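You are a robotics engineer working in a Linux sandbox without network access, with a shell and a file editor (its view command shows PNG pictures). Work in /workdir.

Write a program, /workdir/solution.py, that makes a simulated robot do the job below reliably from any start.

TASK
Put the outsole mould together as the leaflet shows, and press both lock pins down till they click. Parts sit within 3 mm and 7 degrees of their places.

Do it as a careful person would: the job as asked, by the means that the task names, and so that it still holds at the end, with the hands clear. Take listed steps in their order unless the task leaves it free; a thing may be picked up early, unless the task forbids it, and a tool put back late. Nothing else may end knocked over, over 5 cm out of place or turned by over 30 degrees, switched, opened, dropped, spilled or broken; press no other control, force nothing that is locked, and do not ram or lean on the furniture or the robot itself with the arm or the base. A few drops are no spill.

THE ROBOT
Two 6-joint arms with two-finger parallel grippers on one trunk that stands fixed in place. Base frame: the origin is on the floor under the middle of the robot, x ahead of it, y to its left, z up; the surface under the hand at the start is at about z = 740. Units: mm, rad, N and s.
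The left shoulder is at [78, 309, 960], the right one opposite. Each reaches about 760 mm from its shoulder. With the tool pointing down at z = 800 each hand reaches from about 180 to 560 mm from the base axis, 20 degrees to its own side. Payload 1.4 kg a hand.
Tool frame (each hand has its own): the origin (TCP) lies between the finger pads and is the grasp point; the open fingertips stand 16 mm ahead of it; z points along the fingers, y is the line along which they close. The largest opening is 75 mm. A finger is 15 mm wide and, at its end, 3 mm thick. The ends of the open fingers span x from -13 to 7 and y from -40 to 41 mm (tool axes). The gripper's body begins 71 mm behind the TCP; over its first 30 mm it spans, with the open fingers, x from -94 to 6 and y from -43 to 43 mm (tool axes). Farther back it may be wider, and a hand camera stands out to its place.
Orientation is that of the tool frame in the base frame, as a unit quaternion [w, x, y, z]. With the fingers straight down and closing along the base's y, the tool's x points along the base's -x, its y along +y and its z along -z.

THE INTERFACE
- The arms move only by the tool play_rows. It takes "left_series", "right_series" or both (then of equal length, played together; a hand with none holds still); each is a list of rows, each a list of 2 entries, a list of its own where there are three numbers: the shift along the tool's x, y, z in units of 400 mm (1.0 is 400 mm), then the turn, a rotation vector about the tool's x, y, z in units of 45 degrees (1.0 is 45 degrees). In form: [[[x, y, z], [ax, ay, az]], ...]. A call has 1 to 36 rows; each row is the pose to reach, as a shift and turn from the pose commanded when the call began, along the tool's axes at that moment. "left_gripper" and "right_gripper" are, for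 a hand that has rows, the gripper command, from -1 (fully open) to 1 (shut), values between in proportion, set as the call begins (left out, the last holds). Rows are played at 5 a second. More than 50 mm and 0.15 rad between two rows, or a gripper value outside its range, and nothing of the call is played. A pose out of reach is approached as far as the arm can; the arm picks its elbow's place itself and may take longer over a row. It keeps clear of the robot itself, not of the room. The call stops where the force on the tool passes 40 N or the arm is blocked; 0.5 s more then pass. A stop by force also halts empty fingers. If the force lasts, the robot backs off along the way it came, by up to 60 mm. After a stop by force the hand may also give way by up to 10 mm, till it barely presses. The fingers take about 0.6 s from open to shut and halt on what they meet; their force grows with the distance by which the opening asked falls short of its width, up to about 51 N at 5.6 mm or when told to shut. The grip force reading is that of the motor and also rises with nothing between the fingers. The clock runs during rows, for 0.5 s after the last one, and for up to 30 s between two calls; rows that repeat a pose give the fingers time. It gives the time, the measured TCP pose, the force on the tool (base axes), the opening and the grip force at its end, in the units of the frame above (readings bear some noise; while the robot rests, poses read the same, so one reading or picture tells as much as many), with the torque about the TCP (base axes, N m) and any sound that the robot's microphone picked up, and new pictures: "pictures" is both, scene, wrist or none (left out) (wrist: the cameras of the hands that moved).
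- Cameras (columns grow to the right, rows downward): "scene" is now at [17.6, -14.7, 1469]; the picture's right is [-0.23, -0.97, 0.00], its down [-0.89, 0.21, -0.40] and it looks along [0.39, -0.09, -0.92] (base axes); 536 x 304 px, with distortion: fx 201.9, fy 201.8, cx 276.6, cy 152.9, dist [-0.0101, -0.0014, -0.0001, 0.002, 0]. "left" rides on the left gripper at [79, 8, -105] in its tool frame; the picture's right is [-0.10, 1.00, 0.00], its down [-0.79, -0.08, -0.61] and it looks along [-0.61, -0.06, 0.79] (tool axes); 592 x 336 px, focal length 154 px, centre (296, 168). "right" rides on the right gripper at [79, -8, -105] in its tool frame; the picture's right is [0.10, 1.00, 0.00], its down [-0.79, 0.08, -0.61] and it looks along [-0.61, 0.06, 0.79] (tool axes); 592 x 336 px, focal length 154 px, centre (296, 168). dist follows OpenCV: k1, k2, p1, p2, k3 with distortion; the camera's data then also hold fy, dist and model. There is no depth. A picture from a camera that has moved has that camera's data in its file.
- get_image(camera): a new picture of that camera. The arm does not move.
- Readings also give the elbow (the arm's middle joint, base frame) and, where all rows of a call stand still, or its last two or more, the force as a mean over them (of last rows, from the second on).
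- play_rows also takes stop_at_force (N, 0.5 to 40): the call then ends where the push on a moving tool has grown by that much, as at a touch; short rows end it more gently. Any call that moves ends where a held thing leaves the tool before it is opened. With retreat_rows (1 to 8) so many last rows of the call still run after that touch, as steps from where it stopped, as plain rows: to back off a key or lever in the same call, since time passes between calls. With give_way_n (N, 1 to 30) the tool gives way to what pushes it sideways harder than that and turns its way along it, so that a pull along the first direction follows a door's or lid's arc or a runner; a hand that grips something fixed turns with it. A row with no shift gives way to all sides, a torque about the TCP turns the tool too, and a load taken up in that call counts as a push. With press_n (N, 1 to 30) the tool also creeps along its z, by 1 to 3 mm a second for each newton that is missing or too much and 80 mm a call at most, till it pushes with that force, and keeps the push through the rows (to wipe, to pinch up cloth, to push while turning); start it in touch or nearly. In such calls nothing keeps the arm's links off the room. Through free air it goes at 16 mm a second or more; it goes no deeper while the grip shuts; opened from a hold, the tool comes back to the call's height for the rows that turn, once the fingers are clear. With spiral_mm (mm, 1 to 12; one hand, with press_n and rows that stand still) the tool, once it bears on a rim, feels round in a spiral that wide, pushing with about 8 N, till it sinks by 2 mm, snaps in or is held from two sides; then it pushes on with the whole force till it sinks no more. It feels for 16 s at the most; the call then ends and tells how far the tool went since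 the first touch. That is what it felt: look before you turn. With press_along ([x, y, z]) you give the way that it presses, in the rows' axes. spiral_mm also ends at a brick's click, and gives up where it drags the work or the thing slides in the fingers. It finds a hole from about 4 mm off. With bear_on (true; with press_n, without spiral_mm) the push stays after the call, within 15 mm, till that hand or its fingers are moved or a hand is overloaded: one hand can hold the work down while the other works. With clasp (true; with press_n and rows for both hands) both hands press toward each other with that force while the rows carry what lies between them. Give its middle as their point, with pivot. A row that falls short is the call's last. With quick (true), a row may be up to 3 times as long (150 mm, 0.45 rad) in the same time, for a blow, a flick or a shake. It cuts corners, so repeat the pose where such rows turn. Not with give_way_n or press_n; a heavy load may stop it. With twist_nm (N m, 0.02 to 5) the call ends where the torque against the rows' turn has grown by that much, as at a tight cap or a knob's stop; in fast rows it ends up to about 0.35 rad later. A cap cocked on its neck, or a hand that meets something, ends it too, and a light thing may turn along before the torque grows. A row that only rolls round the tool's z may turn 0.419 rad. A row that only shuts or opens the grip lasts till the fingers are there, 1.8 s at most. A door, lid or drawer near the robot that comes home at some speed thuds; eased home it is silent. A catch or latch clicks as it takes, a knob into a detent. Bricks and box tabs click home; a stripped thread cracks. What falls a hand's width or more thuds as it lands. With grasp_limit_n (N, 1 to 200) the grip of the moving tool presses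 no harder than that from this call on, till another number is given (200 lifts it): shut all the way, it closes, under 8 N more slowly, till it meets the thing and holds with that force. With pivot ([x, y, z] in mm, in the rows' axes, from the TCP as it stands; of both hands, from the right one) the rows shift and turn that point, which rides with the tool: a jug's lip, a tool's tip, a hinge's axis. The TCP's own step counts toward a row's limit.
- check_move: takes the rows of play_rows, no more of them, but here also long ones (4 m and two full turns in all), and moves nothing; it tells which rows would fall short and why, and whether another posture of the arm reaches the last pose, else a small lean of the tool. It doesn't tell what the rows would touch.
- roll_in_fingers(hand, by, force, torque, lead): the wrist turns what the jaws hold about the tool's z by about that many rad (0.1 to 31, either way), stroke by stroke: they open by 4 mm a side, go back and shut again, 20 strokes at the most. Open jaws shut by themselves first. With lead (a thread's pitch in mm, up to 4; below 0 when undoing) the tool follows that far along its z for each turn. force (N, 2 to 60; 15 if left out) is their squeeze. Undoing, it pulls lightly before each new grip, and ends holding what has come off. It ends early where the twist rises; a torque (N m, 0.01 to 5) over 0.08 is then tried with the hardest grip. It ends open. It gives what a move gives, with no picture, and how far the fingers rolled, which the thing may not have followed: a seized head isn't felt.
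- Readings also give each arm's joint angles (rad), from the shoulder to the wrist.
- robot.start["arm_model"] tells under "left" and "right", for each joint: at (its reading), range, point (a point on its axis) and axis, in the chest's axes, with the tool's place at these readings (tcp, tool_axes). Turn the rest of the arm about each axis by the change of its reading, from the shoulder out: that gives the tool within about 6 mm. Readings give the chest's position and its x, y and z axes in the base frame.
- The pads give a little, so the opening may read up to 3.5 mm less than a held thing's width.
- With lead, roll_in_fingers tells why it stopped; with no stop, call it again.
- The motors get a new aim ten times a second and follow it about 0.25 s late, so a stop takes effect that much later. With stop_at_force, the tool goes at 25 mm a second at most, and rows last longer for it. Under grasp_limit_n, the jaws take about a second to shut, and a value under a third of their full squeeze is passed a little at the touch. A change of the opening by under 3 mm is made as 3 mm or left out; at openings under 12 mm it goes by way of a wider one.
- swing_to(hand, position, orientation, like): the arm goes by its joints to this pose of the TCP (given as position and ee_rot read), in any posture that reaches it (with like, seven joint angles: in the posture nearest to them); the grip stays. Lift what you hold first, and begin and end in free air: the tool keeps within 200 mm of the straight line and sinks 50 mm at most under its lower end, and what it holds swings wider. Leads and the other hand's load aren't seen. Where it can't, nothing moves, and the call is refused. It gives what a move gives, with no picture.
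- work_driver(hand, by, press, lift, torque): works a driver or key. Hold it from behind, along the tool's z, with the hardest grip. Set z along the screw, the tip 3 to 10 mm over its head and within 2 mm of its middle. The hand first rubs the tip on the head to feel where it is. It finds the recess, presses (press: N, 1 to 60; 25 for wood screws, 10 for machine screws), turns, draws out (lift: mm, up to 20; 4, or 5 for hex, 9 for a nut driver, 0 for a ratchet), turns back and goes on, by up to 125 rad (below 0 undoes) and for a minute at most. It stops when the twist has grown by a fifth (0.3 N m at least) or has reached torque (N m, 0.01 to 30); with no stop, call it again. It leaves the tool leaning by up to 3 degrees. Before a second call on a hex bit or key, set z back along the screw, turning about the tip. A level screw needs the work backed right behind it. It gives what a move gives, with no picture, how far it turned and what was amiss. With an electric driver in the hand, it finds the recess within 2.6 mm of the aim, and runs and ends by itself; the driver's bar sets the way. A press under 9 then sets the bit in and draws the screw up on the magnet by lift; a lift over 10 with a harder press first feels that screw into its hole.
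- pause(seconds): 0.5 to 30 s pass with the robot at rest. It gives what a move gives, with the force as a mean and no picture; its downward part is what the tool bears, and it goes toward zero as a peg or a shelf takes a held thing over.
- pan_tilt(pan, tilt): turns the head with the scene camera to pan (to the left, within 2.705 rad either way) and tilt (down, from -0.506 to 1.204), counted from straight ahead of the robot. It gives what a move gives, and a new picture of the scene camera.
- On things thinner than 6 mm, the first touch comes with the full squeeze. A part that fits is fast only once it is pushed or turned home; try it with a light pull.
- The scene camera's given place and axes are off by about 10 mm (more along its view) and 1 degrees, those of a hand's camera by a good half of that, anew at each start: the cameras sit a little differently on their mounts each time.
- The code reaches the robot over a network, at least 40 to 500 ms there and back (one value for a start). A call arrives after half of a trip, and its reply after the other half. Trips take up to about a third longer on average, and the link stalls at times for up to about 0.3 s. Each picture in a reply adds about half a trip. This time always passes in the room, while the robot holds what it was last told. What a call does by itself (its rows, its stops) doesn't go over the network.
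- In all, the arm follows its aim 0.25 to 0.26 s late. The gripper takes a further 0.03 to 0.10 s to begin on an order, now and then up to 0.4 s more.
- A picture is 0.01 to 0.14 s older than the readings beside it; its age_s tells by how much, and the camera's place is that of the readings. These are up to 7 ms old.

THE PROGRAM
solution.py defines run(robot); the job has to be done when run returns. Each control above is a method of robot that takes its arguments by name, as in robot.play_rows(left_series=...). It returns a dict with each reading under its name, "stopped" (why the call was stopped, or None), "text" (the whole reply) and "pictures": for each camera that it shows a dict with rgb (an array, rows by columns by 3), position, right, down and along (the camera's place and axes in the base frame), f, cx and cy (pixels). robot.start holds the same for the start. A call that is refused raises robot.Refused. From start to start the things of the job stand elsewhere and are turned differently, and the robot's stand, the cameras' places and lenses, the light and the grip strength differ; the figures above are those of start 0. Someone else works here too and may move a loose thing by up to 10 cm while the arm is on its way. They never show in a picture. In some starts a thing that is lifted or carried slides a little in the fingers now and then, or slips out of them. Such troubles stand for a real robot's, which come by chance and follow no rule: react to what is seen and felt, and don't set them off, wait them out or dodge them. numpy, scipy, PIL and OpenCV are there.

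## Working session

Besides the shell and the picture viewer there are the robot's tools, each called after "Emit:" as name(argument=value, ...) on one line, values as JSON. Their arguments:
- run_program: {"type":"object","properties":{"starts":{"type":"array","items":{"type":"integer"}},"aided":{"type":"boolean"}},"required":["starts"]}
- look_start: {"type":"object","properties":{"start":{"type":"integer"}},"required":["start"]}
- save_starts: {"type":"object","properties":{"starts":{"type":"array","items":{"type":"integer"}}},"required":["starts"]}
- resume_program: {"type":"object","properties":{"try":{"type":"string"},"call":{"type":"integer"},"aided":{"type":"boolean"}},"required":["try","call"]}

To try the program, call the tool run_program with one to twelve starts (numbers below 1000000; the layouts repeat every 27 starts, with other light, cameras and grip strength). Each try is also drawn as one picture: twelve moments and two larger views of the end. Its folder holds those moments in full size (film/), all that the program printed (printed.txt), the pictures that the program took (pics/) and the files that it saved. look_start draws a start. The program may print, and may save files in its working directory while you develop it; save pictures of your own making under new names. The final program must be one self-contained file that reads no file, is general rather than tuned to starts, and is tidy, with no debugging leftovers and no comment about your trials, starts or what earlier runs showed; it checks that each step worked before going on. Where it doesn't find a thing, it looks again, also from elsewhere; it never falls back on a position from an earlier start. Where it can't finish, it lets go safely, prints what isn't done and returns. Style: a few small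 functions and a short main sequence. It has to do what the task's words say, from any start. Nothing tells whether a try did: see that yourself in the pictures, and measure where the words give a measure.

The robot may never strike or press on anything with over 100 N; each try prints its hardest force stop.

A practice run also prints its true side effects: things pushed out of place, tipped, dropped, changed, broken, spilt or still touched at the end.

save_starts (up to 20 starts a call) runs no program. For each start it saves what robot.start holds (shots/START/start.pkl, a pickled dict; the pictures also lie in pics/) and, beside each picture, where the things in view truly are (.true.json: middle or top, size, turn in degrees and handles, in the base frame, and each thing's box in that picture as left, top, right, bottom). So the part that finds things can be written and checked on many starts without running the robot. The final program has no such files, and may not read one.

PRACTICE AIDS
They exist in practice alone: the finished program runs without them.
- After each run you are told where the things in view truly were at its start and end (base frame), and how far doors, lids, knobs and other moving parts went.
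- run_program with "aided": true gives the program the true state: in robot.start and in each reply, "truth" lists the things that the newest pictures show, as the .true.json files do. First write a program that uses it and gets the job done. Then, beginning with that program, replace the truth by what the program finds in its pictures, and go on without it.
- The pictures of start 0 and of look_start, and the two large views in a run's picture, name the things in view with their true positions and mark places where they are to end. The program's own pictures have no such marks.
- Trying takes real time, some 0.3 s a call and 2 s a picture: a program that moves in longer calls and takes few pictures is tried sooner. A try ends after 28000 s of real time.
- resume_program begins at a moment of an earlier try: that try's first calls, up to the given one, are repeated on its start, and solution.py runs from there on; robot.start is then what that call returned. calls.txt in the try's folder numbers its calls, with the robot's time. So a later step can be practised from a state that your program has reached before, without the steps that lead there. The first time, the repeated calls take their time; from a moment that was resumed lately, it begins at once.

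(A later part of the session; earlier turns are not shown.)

View /workdir/v/a.png

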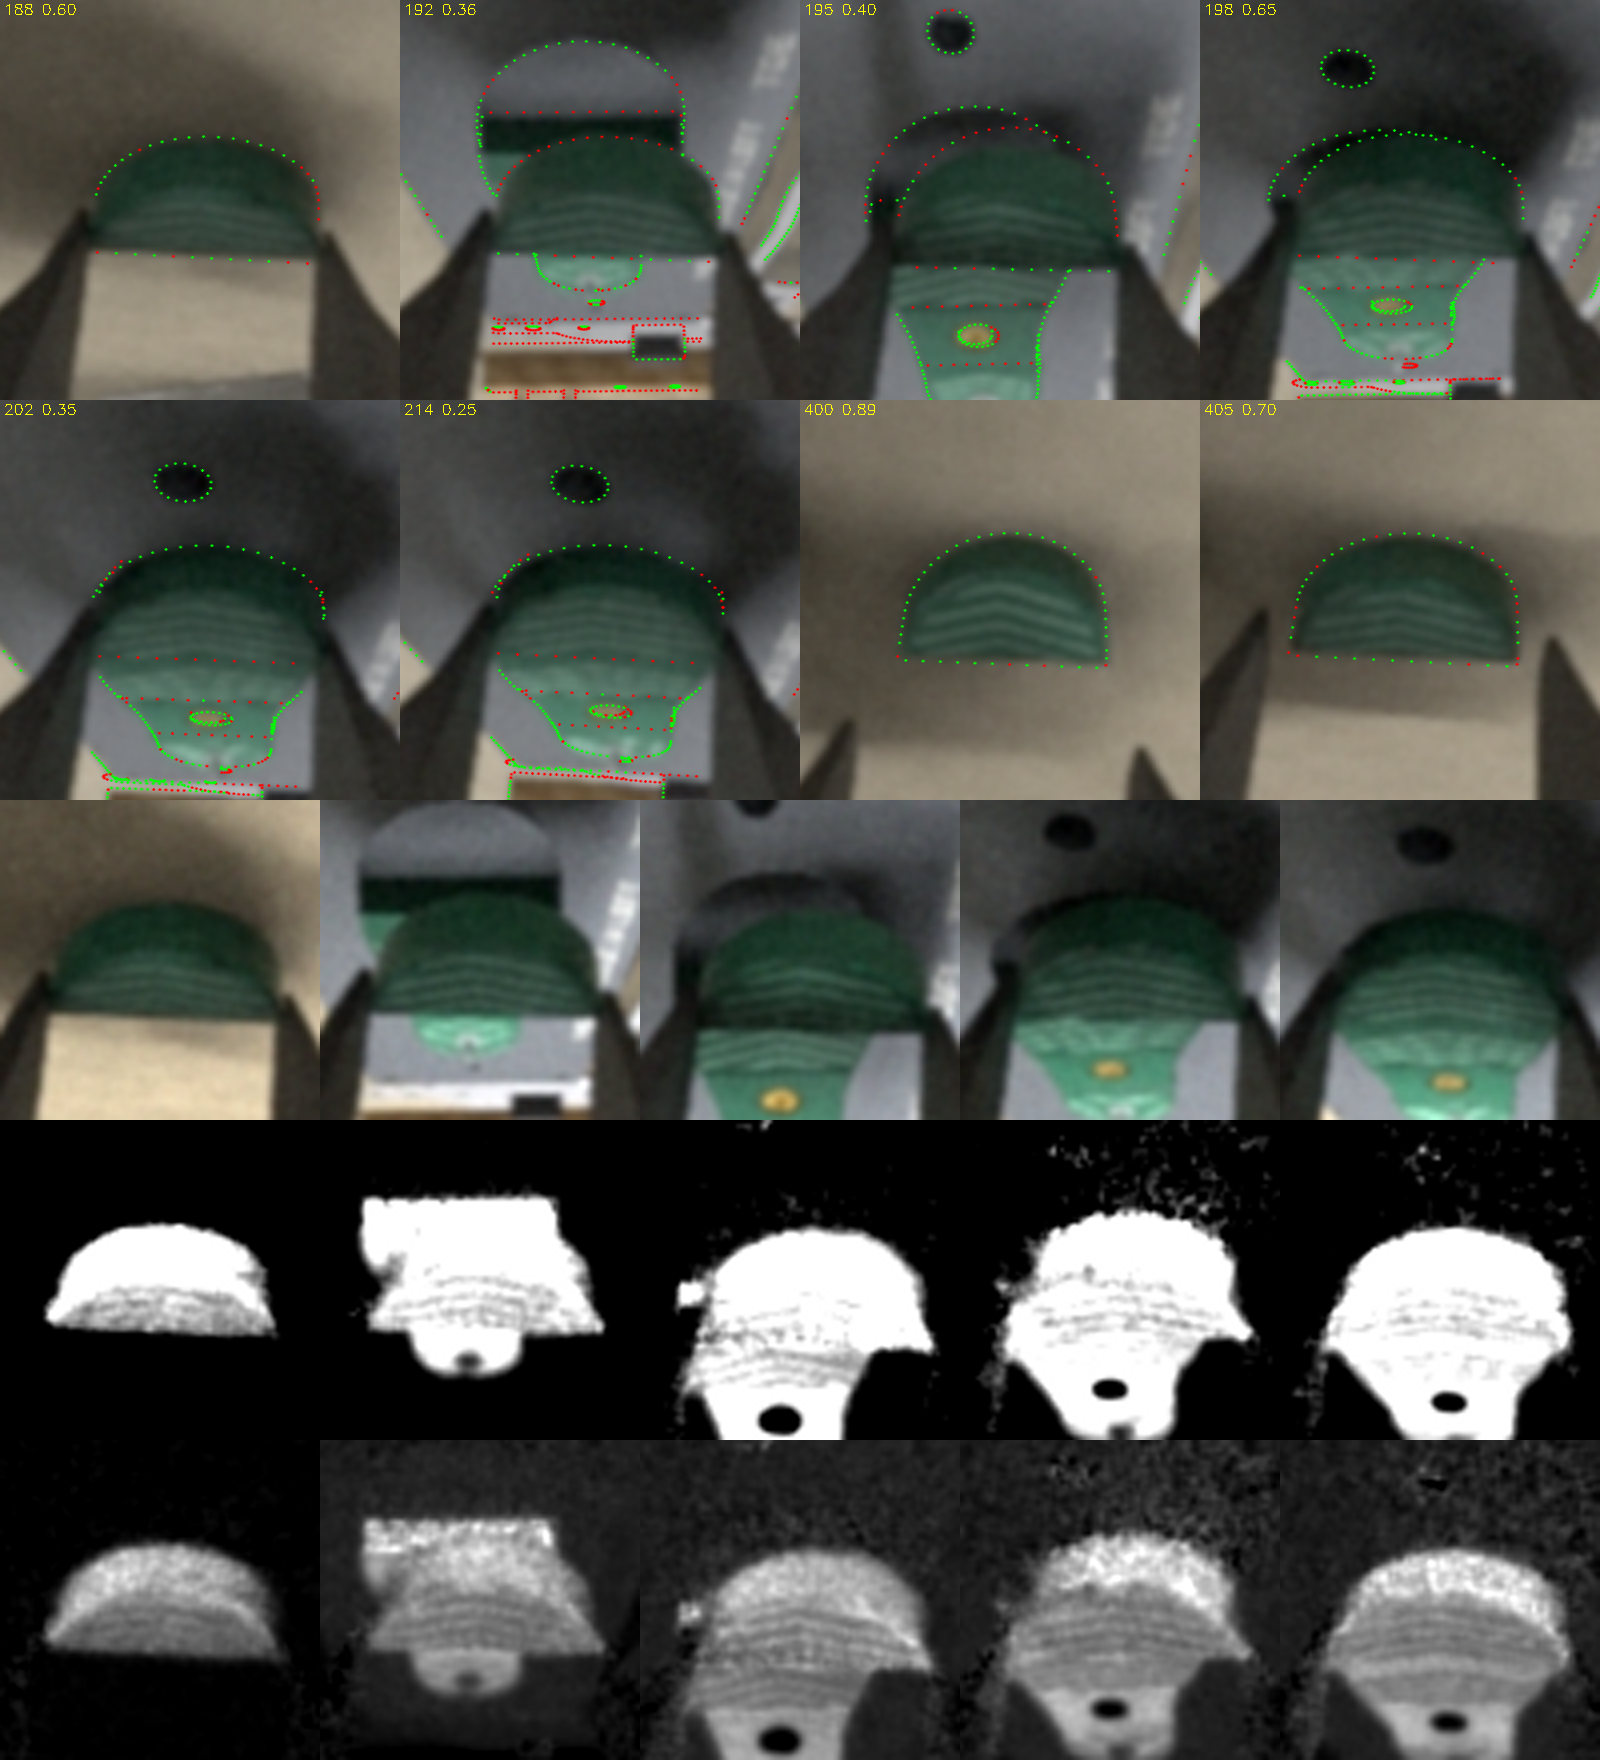

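```bash
cd /workdir && ls && ls src dev && wc -l src/*.py dev/*.py && cat mk.sh res.py dev/x1.py
```

```text
__pycache__
cal1.py
cal2.py
cal3.py
core.py
cr.py
dev
dry.py
ed.py
fing.py
fitbase.py
kin.py
kk.py
lg.sh
mk.sh
mont.py
ortho.py
par.sh
pics
pl.py
rect.py
replay.py
res.py
rp.py
runs
shots
sn.py
solution.py
src
start0
t1.py
t10.py
t11.py
t12.py
t13.py
t14.py
t15.py
t16.py
t17.py
t18.py
t19.py
t2.py
t20.py
t21.py
t3.py
t4.py
t5.py
t6.py
t7.py
t8.py
t9.py
tr.py
trk.py
v
dev:
base0.py
base1.py
e1.py
e2.py
e3.py
e4.py
e5.py
e6.py
e7.py
full.py
hook.py
quiet.py
res.py
x1.py

src:
10_geometry.py
20_shapes.py
30_vision.py
40_filter.py
50_arm.py
60_cell.py
70_plan.py
80_skills.py
   153 src/10_geometry.py
   173 src/20_shapes.py
   193 src/30_vision.py
   263 src/40_filter.py
   152 src/50_arm.py
   229 src/60_cell.py
   125 src/70_plan.py
   319 src/80_skills.py
    32 dev/base0.py
    73 dev/base1.py
    14 dev/e1.py
    25 dev/e2.py
    18 dev/e3.py
     9 dev/e4.py
    13 dev/e5.py
    30 dev/e6.py
    34 dev/e7.py
     4 dev/full.py
   154 dev/hook.py
     2 dev/quiet.py
     4 dev/res.py
    13 dev/x1.py
  2032 total
#!/bin/bash
cd /workdir; cat src/*.py dev/hook.py "$@" > solution.py; python3 -m py_compile solution.py
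# res.py run key [seats expr] : builds solution.py that resumes at a check point
import pickle,sys,base64,zlib,os,numpy as np
run,key=sys.argv[1],eval(sys.argv[2]); n,S=pickle.load(open(f'/workdir/runs/{run}/check.pkl','rb'))[key]
if S.get('base') is None:
    st,L=pickle.load(open(f'/workdir/runs/{run}/log.pkl','rb'))
    for o in [st]+[l[2] for l in L]:
        t=o.get('truth') or []
        b=[x for x in (t['things'] if isinstance(t,dict) else t) if x['name']=='pouring bush']
        if b: S['base']=np.array([b[0]['centre'][0]+104,b[0]['centre'][1]-324.7,740]); break
body=sys.argv[3] if len(sys.argv)>3 else '[c.fit(s) for s in SEATS if s not in c.fitted]; c.park(c.arm)'
open('/workdir/dev/res.py','w').write(f"import base64,zlib\ndef main(robot):\n    c=restore(robot,pickle.loads(zlib.decompress(base64.b64decode({base64.b64encode(zlib.compress(pickle.dumps(S)))!r}))))\n    {body}\n")
os.system('/workdir/mk.sh dev/res.py'); print('call',n,'of log;',os.popen(f'wc -l /workdir/runs/{run}/calls.txt; head -2 /workdir/runs/{run}/calls.txt; ls -la /workdir/solution.py').read())
def true_of(name):
    t=TAP[0].last.get('truth') or []
    return [(np.array(x['centre']),x['yaw'],x['tilt']) for x in (t['things'] if isinstance(t,dict) else t) if NAMES.get(x['name'])==name]
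def toe_trials(c):
    seat=SEATS[4]
    for d,limit in ((0,200),(3,200),(-3,200),(6,200),(-6,200),(3,20),(6,20),(9,20),(-6,20)):
        thing=c.locate(seat); hold,end=c.plan(thing,seat); arm=hold.arm
        tool=lambda h:raised(thing.pose@pose((d,0,0))@hold.grip,h)
        c.travel(arm,tool(30),hold.width+12); c.look(arm); c.home_in(arm,lambda:tool(0),1.2,2); a=true_of('toe')
        tip=moved(inverse(thing.pose)@arm.tool(),[(7,0,16),(-8,0,16)])
        arm.grip(0,grasp_limit_n=limit); b=true_of('toe'); w=arm.width; arm.play([arm.aim]*20); e=true_of('toe')
        dbg('== trial',d,limit,'tips x,z',np.round(tip[:,::2].ravel(),1),'w',w,arm.width,TAP[0].last[arm.name+'_grasp_force'],b[0][0]-a[0][0],e[0][0]-a[0][0],a[0][1:],e[0][1:])
        arm.grip(hold.width+12,grasp_limit_n=200); arm.glide(raised(arm.tool(),40))
```

```bash
cd /workdir && cat src/00*.py src/1*.py src/2*.py
```

```text
"""Assembles the outsole mould as its leaflet shows and presses both lock pins home.

All places are in the mould's frame: the origin lies on the table under the middle of the base,
x runs from heel to toe, y away from the robot and z up. Units are mm and rad.

The hand cameras are the only measure of place. Known shapes are fitted to the edges in every
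picture, and one Kalman filter keeps both the parts' poses and the errors of each arm.
"""
import collections
import contextlib
import functools
import itertools
import math

import cv2
import numpy as np
from scipy.interpolate import CubicSpline
from scipy.spatial.transform import Rotation

DEG = math.pi / 180
UP = np.array([0.0, 0.0, 1.0])
norm = np.linalg.norm


class Trouble(Exception):
    """A step did not work."""


# ---------------------------------------------------------------- geometry

def rot_x(a):
    c, s = math.cos(a), math.sin(a)
    return np.array([[1, 0, 0], [0, c, -s], [0, s, c]])


def rot_y(a):
    c, s = math.cos(a), math.sin(a)
    return np.array([[c, 0, s], [0, 1, 0], [-s, 0, c]])


def rot_z(a):
    c, s = math.cos(a), math.sin(a)
    return np.array([[c, -s, 0], [s, c, 0], [0, 0, 1]])


def rotation(vector):
    return cv2.Rodrigues(np.array(vector, float))[0]


def rotation_vector(matrix):
    return Rotation.from_matrix(matrix).as_rotvec()


def pose(place=(0, 0, 0), axes=np.eye(3)):
    matrix = np.eye(4)
    matrix[:3, :3], matrix[:3, 3] = axes, place
    return matrix


def inverse(matrix):
    return pose(-matrix[:3, :3].T @ matrix[:3, 3], matrix[:3, :3].T)


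def moved(matrix, points):
    return np.asarray(points) @ matrix[:3, :3].T + matrix[:3, 3]


def nudged(matrix, twist):
    """The pose shifted by twist[:3] and turned about its own origin by twist[3:]."""
    return pose(matrix[:3, 3] + twist[:3], rotation(twist[3:]) @ matrix[:3, :3])


def twist_between(start, end):
    return np.r_[end[:3, 3] - start[:3, 3], rotation_vector(end[:3, :3] @ start[:3, :3].T)]


def carried_twist(frame, other):
    """The matrix that gives the twist of another frame which rides on the first."""
    matrix = np.eye(6)
    matrix[:3, 3:] = np.cross(np.eye(3), other[:3, 3] - frame[:3, 3]).T
    return matrix


def raised(matrix, height):
    return pose(UP * height) @ matrix


def heading(matrix, axis=0):
    return math.atan2(matrix[1, axis], matrix[0, axis])


def wrapped(angle):
    return (angle + math.pi) % (2 * math.pi) - math.pi


def unit(vectors):
    return vectors / np.maximum(norm(vectors, axis=-1, keepdims=True), 1e-9)


def hand_axes(yaw, pitch):
    """Fingers down, closing level, and leaning by pitch towards the heading yaw."""
    return rot_z(yaw) @ rot_y(-pitch) @ np.diag([-1.0, 1.0, -1.0])


# ---------------------------------------------------------------- arm kinematics

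JOINTS = [(rot_z, 2, (20, 0, 0)), (rot_y, 1, (0, 0, 264)), (rot_y, 1, (245, 0, 60)),
          (rot_y, 1, (74, 0, 0)), (rot_z, 2, (35.3, 0, 0)), (rot_x, 0, (131, 0, -44))]
FLANGE = rot_y(90 * DEG)
JOINT_LOW = np.array([-1.5, -0.3, -1.15, -1.535, -1.535, -2.059])
JOINT_HIGH = np.array([1.5, 2.059, 1.483, 1.535, 1.535, 2.059])


def chain(angles):
    """The tool's pose from the shoulder, and each joint's axis and a point on it."""
    place, axes, pivots, spindles = np.zeros(3), np.eye(3), [], []
    for angle, (turn, axis, link) in zip(angles, JOINTS):
        pivots.append(place)
        spindles.append(axes[:, axis])
        axes = axes @ turn(angle)
        place = place + axes @ link
    return pose(place, axes @ FLANGE), np.array(spindles), np.array(pivots)


def jacobian(angles):
    tool, spindles, pivots = chain(angles)
    return np.vstack([np.cross(spindles, tool[:3, 3] - pivots).T, spindles.T])


def joint_angles(tools):
    """The joint angles for tool poses given from the shoulder; the arm is stretched if they are too far."""
    x, y, up = np.moveaxis(tools[..., :3, 3] - tools[..., :3, :3] @ (44, 0, 166.3), -1, 0)
    swing, axes = np.arctan2(y, x), tools[..., :3, :3] @ FLANGE.T
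    cos, sin = np.cos(swing)[..., None], np.sin(swing)[..., None]
    ahead, across = cos * axes[..., 0, :] + sin * axes[..., 1, :], cos * axes[..., 1, :] - sin * axes[..., 0, :]
    dip = np.arctan2(-axes[..., 2, 0], ahead[..., 0])
    out, up = np.hypot(x, y) - 20 - 74 * np.cos(dip), up + 74 * np.sin(dip)
    forearm = math.hypot(245, 60)
    cosine = (out ** 2 + up ** 2 - 264 ** 2 - forearm ** 2) / (2 * 264 * forearm)
    bend = np.arccos(np.clip(cosine, -1, 1))
    shoulder = np.arctan2(out, up) - np.arctan2(forearm * np.sin(bend), 264 + forearm * cosine)
    elbow = bend - math.atan2(245, 60)
    return np.stack([swing, shoulder, elbow, dip - shoulder - elbow, np.arcsin(np.clip(across[..., 0], -1, 1)),
                     np.arctan2(-across[..., 2], across[..., 1])], -1)


def gravity_torques(angles):
    """Roughly what the arm's own weight asks of each joint, in N m."""
    tool, spindles, pivots = chain(angles)
    centres = np.vstack([(pivots[1:4] + pivots[2:5]) / 2, pivots[4], moved(tool, (-35, 0, -90))])
    weights = np.array([14.4, 9.6, 4.6, 3.9, 7.8])[:, None] * -UP / 1000
    return np.array([0] + [np.cross(centres[j - 1:] - pivots[j], weights[j - 1:]).sum(0) @ spindles[j]
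                           for j in range(1, 6)])


# ---------------------------------------------------------------- shapes

def circle(radius, x=0.0, y=0.0):
    angles = np.linspace(0, 2 * math.pi, int(12 + 1.5 * radius), endpoint=False)
    radius /= math.cos(angles[1] / 2)
    return np.c_[x + radius * np.cos(angles), y + radius * np.sin(angles)]


def rectangle(length, width, x=0.0, y=0.0):
    return np.array([[-1, -1], [1, -1], [1, 1], [-1, 1]]) * (length / 2, width / 2) + (x, y)


def subdivided(outline, step):
    ends = np.roll(outline, -1, 0)
    return np.vstack([np.linspace(a, b, int(norm(b - a) / step) + 1, endpoint=False)
                      for a, b in zip(outline, ends)])


class Prism:
    """An upright slab: a counter-clockwise outline with holes, between two heights.

    tone names its colour, and shows tells whether its whole silhouette or only its top stands out.
    """

    def __init__(self, outline, bottom, top, tone, holes=(), shows='silhouette'):
        self.outline = subdivided(outline, 5)
        self.holes = [subdivided(hole[::-1], 5) for hole in holes]
        self.bottom, self.top, self.tone, self.shows = bottom, top, tone, shows
        self.corner = outline.min(0) - 4
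        solid = np.zeros(np.ceil((outline.max(0) + 4 - self.corner) * 4).astype(int)[::-1], np.uint8)
        loops = [np.round((loop - self.corner) * 64).astype(np.int32) for loop in [outline, *holes]]
        cv2.fillPoly(solid, loops, 1, shift=4)
        self.field = (cv2.distanceTransform(1 - solid, cv2.DIST_L2, 5)
                      - cv2.distanceTransform(solid, cv2.DIST_L2, 5)) / 4

    def distance(self, points):
        """How far the points lie outside the slab; below zero inside it."""
        cells = (points[..., :2] - self.corner) * 4
        inside = np.clip(cells, 0, np.array(self.field.shape[::-1]) - 1)
        column, row = np.moveaxis(np.round(inside).astype(int), -1, 0)
        beside = self.field[row, column] + norm(cells - inside, axis=-1) / 4
        over = np.maximum(points[..., 2] - self.top, self.bottom - points[..., 2])
        return np.where(np.minimum(beside, over) > 0, np.hypot(beside, over), np.maximum(beside, over))

    def hides(self, points, eye):
        """Which of the points this slab hides from the eye."""
        rays = eye - points
        low = np.r_[self.outline.min(0), self.bottom]
        high = np.r_[self.outline.max(0), self.top]
        crossings = (np.array([low, high])[:, None] - points) / np.where(np.abs(rays) < 1e-6, 1e-6, rays)
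        enter, leave = np.maximum(crossings.min(0).max(1), 0), np.minimum(crossings.max(0).min(1), 1)
        hidden = enter < leave
        steps = np.linspace(enter[hidden], leave[hidden], 14)[1:-1, :, None]
        hidden[hidden] = (self.distance(points[hidden] + steps * rays[hidden]) < -0.7).any(0)
        return hidden

    def edges(self, eye):
        """Points on the edges that the eye may see, with each edge's direction and outer side."""
        found = []
        for loop in [self.outline] + self.holes * int(eye[2] > self.top):
            ends = np.roll(loop, -1, 0)
            middles, along = (loop + ends) / 2, np.c_[unit(ends - loop), np.zeros(len(loop))]
            outward = np.cross(along, UP)
            facing = ((eye[:2] - middles) * outward[:, :2]).sum(1) > 0
            top = np.hstack([middles, np.full((len(loop), 1), self.top), along, outward])
            if loop is not self.outline:
                found.append(np.c_[top, np.ones(len(top))])
                continue
            if self.shows == 'top':
                rim = top[np.full(len(top), eye[2] > self.top)]
            else:
                top[:, 8] = 1
                bottom = np.hstack([middles, np.full((len(loop), 1), self.bottom), along, outward - UP])
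                corners = np.flatnonzero(facing != np.roll(facing, 1))
                sides = [[*loop[k], z, *UP, *(outward[k] + outward[k - 1])] for k in corners
                         for z in np.arange(self.bottom + 1.5, self.top - 1, 3)]
                rim = np.vstack([top[facing != (eye[2] > self.top)], bottom[facing != (eye[2] < self.bottom)],
                                 np.reshape(sides, (-1, 9))])
            found.append(np.c_[rim, np.zeros(len(rim))])
        return np.vstack(found)


def corner_points(prisms):
    return np.vstack([np.c_[prism.outline, np.full(len(prism.outline), z)]
                      for prism in prisms for z in (prism.bottom, prism.top)])


SOLE = np.array([
    (-75.8, 0), (-74.5, -7.5), (-70, -14.7), (-61.7, -20), (-50, -22.2), (-35, -21.8), (-20, -21.2),
    (-5, -22.3), (10, -25.8), (25, -29.7), (38, -30.8), (50, -30), (60, -27), (70, -19), (74.7, -10.8),
    (75.8, -3.3), (74.7, 4), (70, 13), (60, 22), (50, 27), (40, 29.5), (30, 30.3), (18.3, 29.7),
    (5, 27.3), (-10, 24.3), (-25, 23), (-35, 22.4), (-45, 22.6), (-55, 21.8), (-63.3, 18.8), (-70, 14.2),
    (-74.2, 7.5)])


def sole(grown):
    """The pocket's outline, grown by a margin."""
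    loop = np.vstack([SOLE, SOLE[0]])
    lengths = np.r_[0, np.cumsum(norm(np.diff(loop, axis=0), axis=1))]
    curve = CubicSpline(lengths, loop, bc_type='periodic')
    steps = np.linspace(0, lengths[-1], 110, endpoint=False)
    return curve(steps) + grown * unit(curve(steps, 1))[:, ::-1] * (1, -1)


def cut(outline, start, end):
    """The part of an outline between two values of x."""
    for limit, side in ((start, 1), (end, -1)):
        kept = []
        for a, b in zip(outline, np.roll(outline, -1, 0)):
            if side * (a[0] - limit) >= 0:
                kept.append(a)
            if (a[0] - limit) * (b[0] - limit) < 0:
                kept.append(a + (b - a) * (limit - a[0]) / (b[0] - a[0]))
        outline = np.array(kept)
    return outline


def eared_sole():
    """The outline of frame and lid: the sole with an ear for the pins at each end."""
    rim, ear = sole(7.4), 12.6
    angles = np.linspace(-90, 90, 11) * DEG
    tip = np.c_[120 + ear * np.cos(angles), ear * np.sin(angles)]
    near = cut(rim[:, ::-1], -99, -ear)[:, ::-1]
    far = cut(rim[:, ::-1], ear, 99)[:, ::-1]
    near, far = np.roll(near, -near[:, 0].argmin(), 0), np.roll(far, -far[:, 0].argmax(), 0)
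    return np.vstack([near, tip, far, -tip])


BASE_TOP, POCKET_FLOOR, LID_TOP, RACK_TOP = 28, 23, 58, 34
GUIDE_X, LOCK_X, STAMP_X, BUSH_X, VENT_X = 94.8, 119.9, -10.8, -36.5, (-66.8, 58)
PLATE_X = {'heel': (-75, -30.2), 'arch': (-29.3, 7.3), 'ball': (8.2, 41.6), 'toe': (42.5, 75)}
RACK_SEATS = {'vent': (-129, -95), 'bush': (-55,), 'guide pin': (79, 119)}


def plate(name, holes=()):
    outline = cut(sole(-0.9), *PLATE_X[name])
    return Prism(outline - (np.mean(PLATE_X[name]), 0), 0, 14, 'green', holes)


PIN_HOLES = [circle(radius, side * x) for radius, x in ((5, GUIDE_X), (4, LOCK_X)) for side in (-1, 1)]
LID_HOLES = [circle(5.3, BUSH_X)] + [circle(3.6, x) for x in VENT_X]
SHAPES = {
    'base': [Prism(rectangle(300, 120), POCKET_FLOOR, BASE_TOP, 'pale', PIN_HOLES + [sole(0)], 'top'),
             Prism(rectangle(300, 120), 0, POCKET_FLOOR, None, PIN_HOLES + [circle(6.3, STAMP_X)])],
    'stamp': [Prism(circle(5.6), 0, 21, 'yellow')],
    'heel': [plate('heel'), Prism(circle(2.4), 16, 24, None), Prism(circle(5), 14, 16, None)],
    'arch': [plate('arch', [circle(6.8)])],
    'ball': [plate('ball')],
    'toe': [plate('toe')],
    'filler': [Prism(circle(12), 0, 10, 'brown', [circle(3.2)])],
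    'frame': [Prism(eared_sole(), 0, 22, 'pale', PIN_HOLES + [sole(0)], 'top')],
    'lid': [Prism(eared_sole(), 0, 8, 'pale', PIN_HOLES + LID_HOLES, 'top'),
            Prism(rectangle(36, 12.5, 4.2), 8, 30, 'dark')],
    'rack': [Prism(rectangle(300, 36), 0, RACK_TOP, 'brown', [circle(4, -9), circle(4, 37)])],
    'leaflet foot': [Prism(rectangle(365, 30, y=15), 0, 0.1, 'paper', shows='top')],
    'leaflet': [Prism(rectangle(390, 290, y=145), -20, 0, None)],
    'next workplace': [Prism(rectangle(200, 600), 0, 45, None)],
    'guide pin': [Prism(circle(4.9), 0, 55, 'steel')],
    'vent': [Prism(circle(6.5), 7, 19.5, 'copper'), Prism(circle(3.1), 0, 7, None)],
    'bush': [Prism(circle(12), 7, 25.5, 'yellow'), Prism(circle(4.8), 0, 7, None)],
    'lock pin': [Prism(circle(10), 45, 60, 'red'), Prism(circle(3.4), 2, 45, 'steel')],
}
ROUND = ('stamp', 'filler', 'guide pin', 'vent', 'bush', 'lock pin')


def rests(name):
    """The ways in which a part may lie on the table, with its most telling prism over the origin."""
    prisms = SHAPES[name]
    radius = prisms[0].outline[0, 0]
    lying = pose((-(prisms[0].bottom + prisms[0].top) / 2, 0, radius), rot_y(90 * DEG))
    return [pose()] * (name not in ('lock pin',)) + [lying] * (name in ROUND and name != 'filler')cat: 'src/00*.py': No such file or directory
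```

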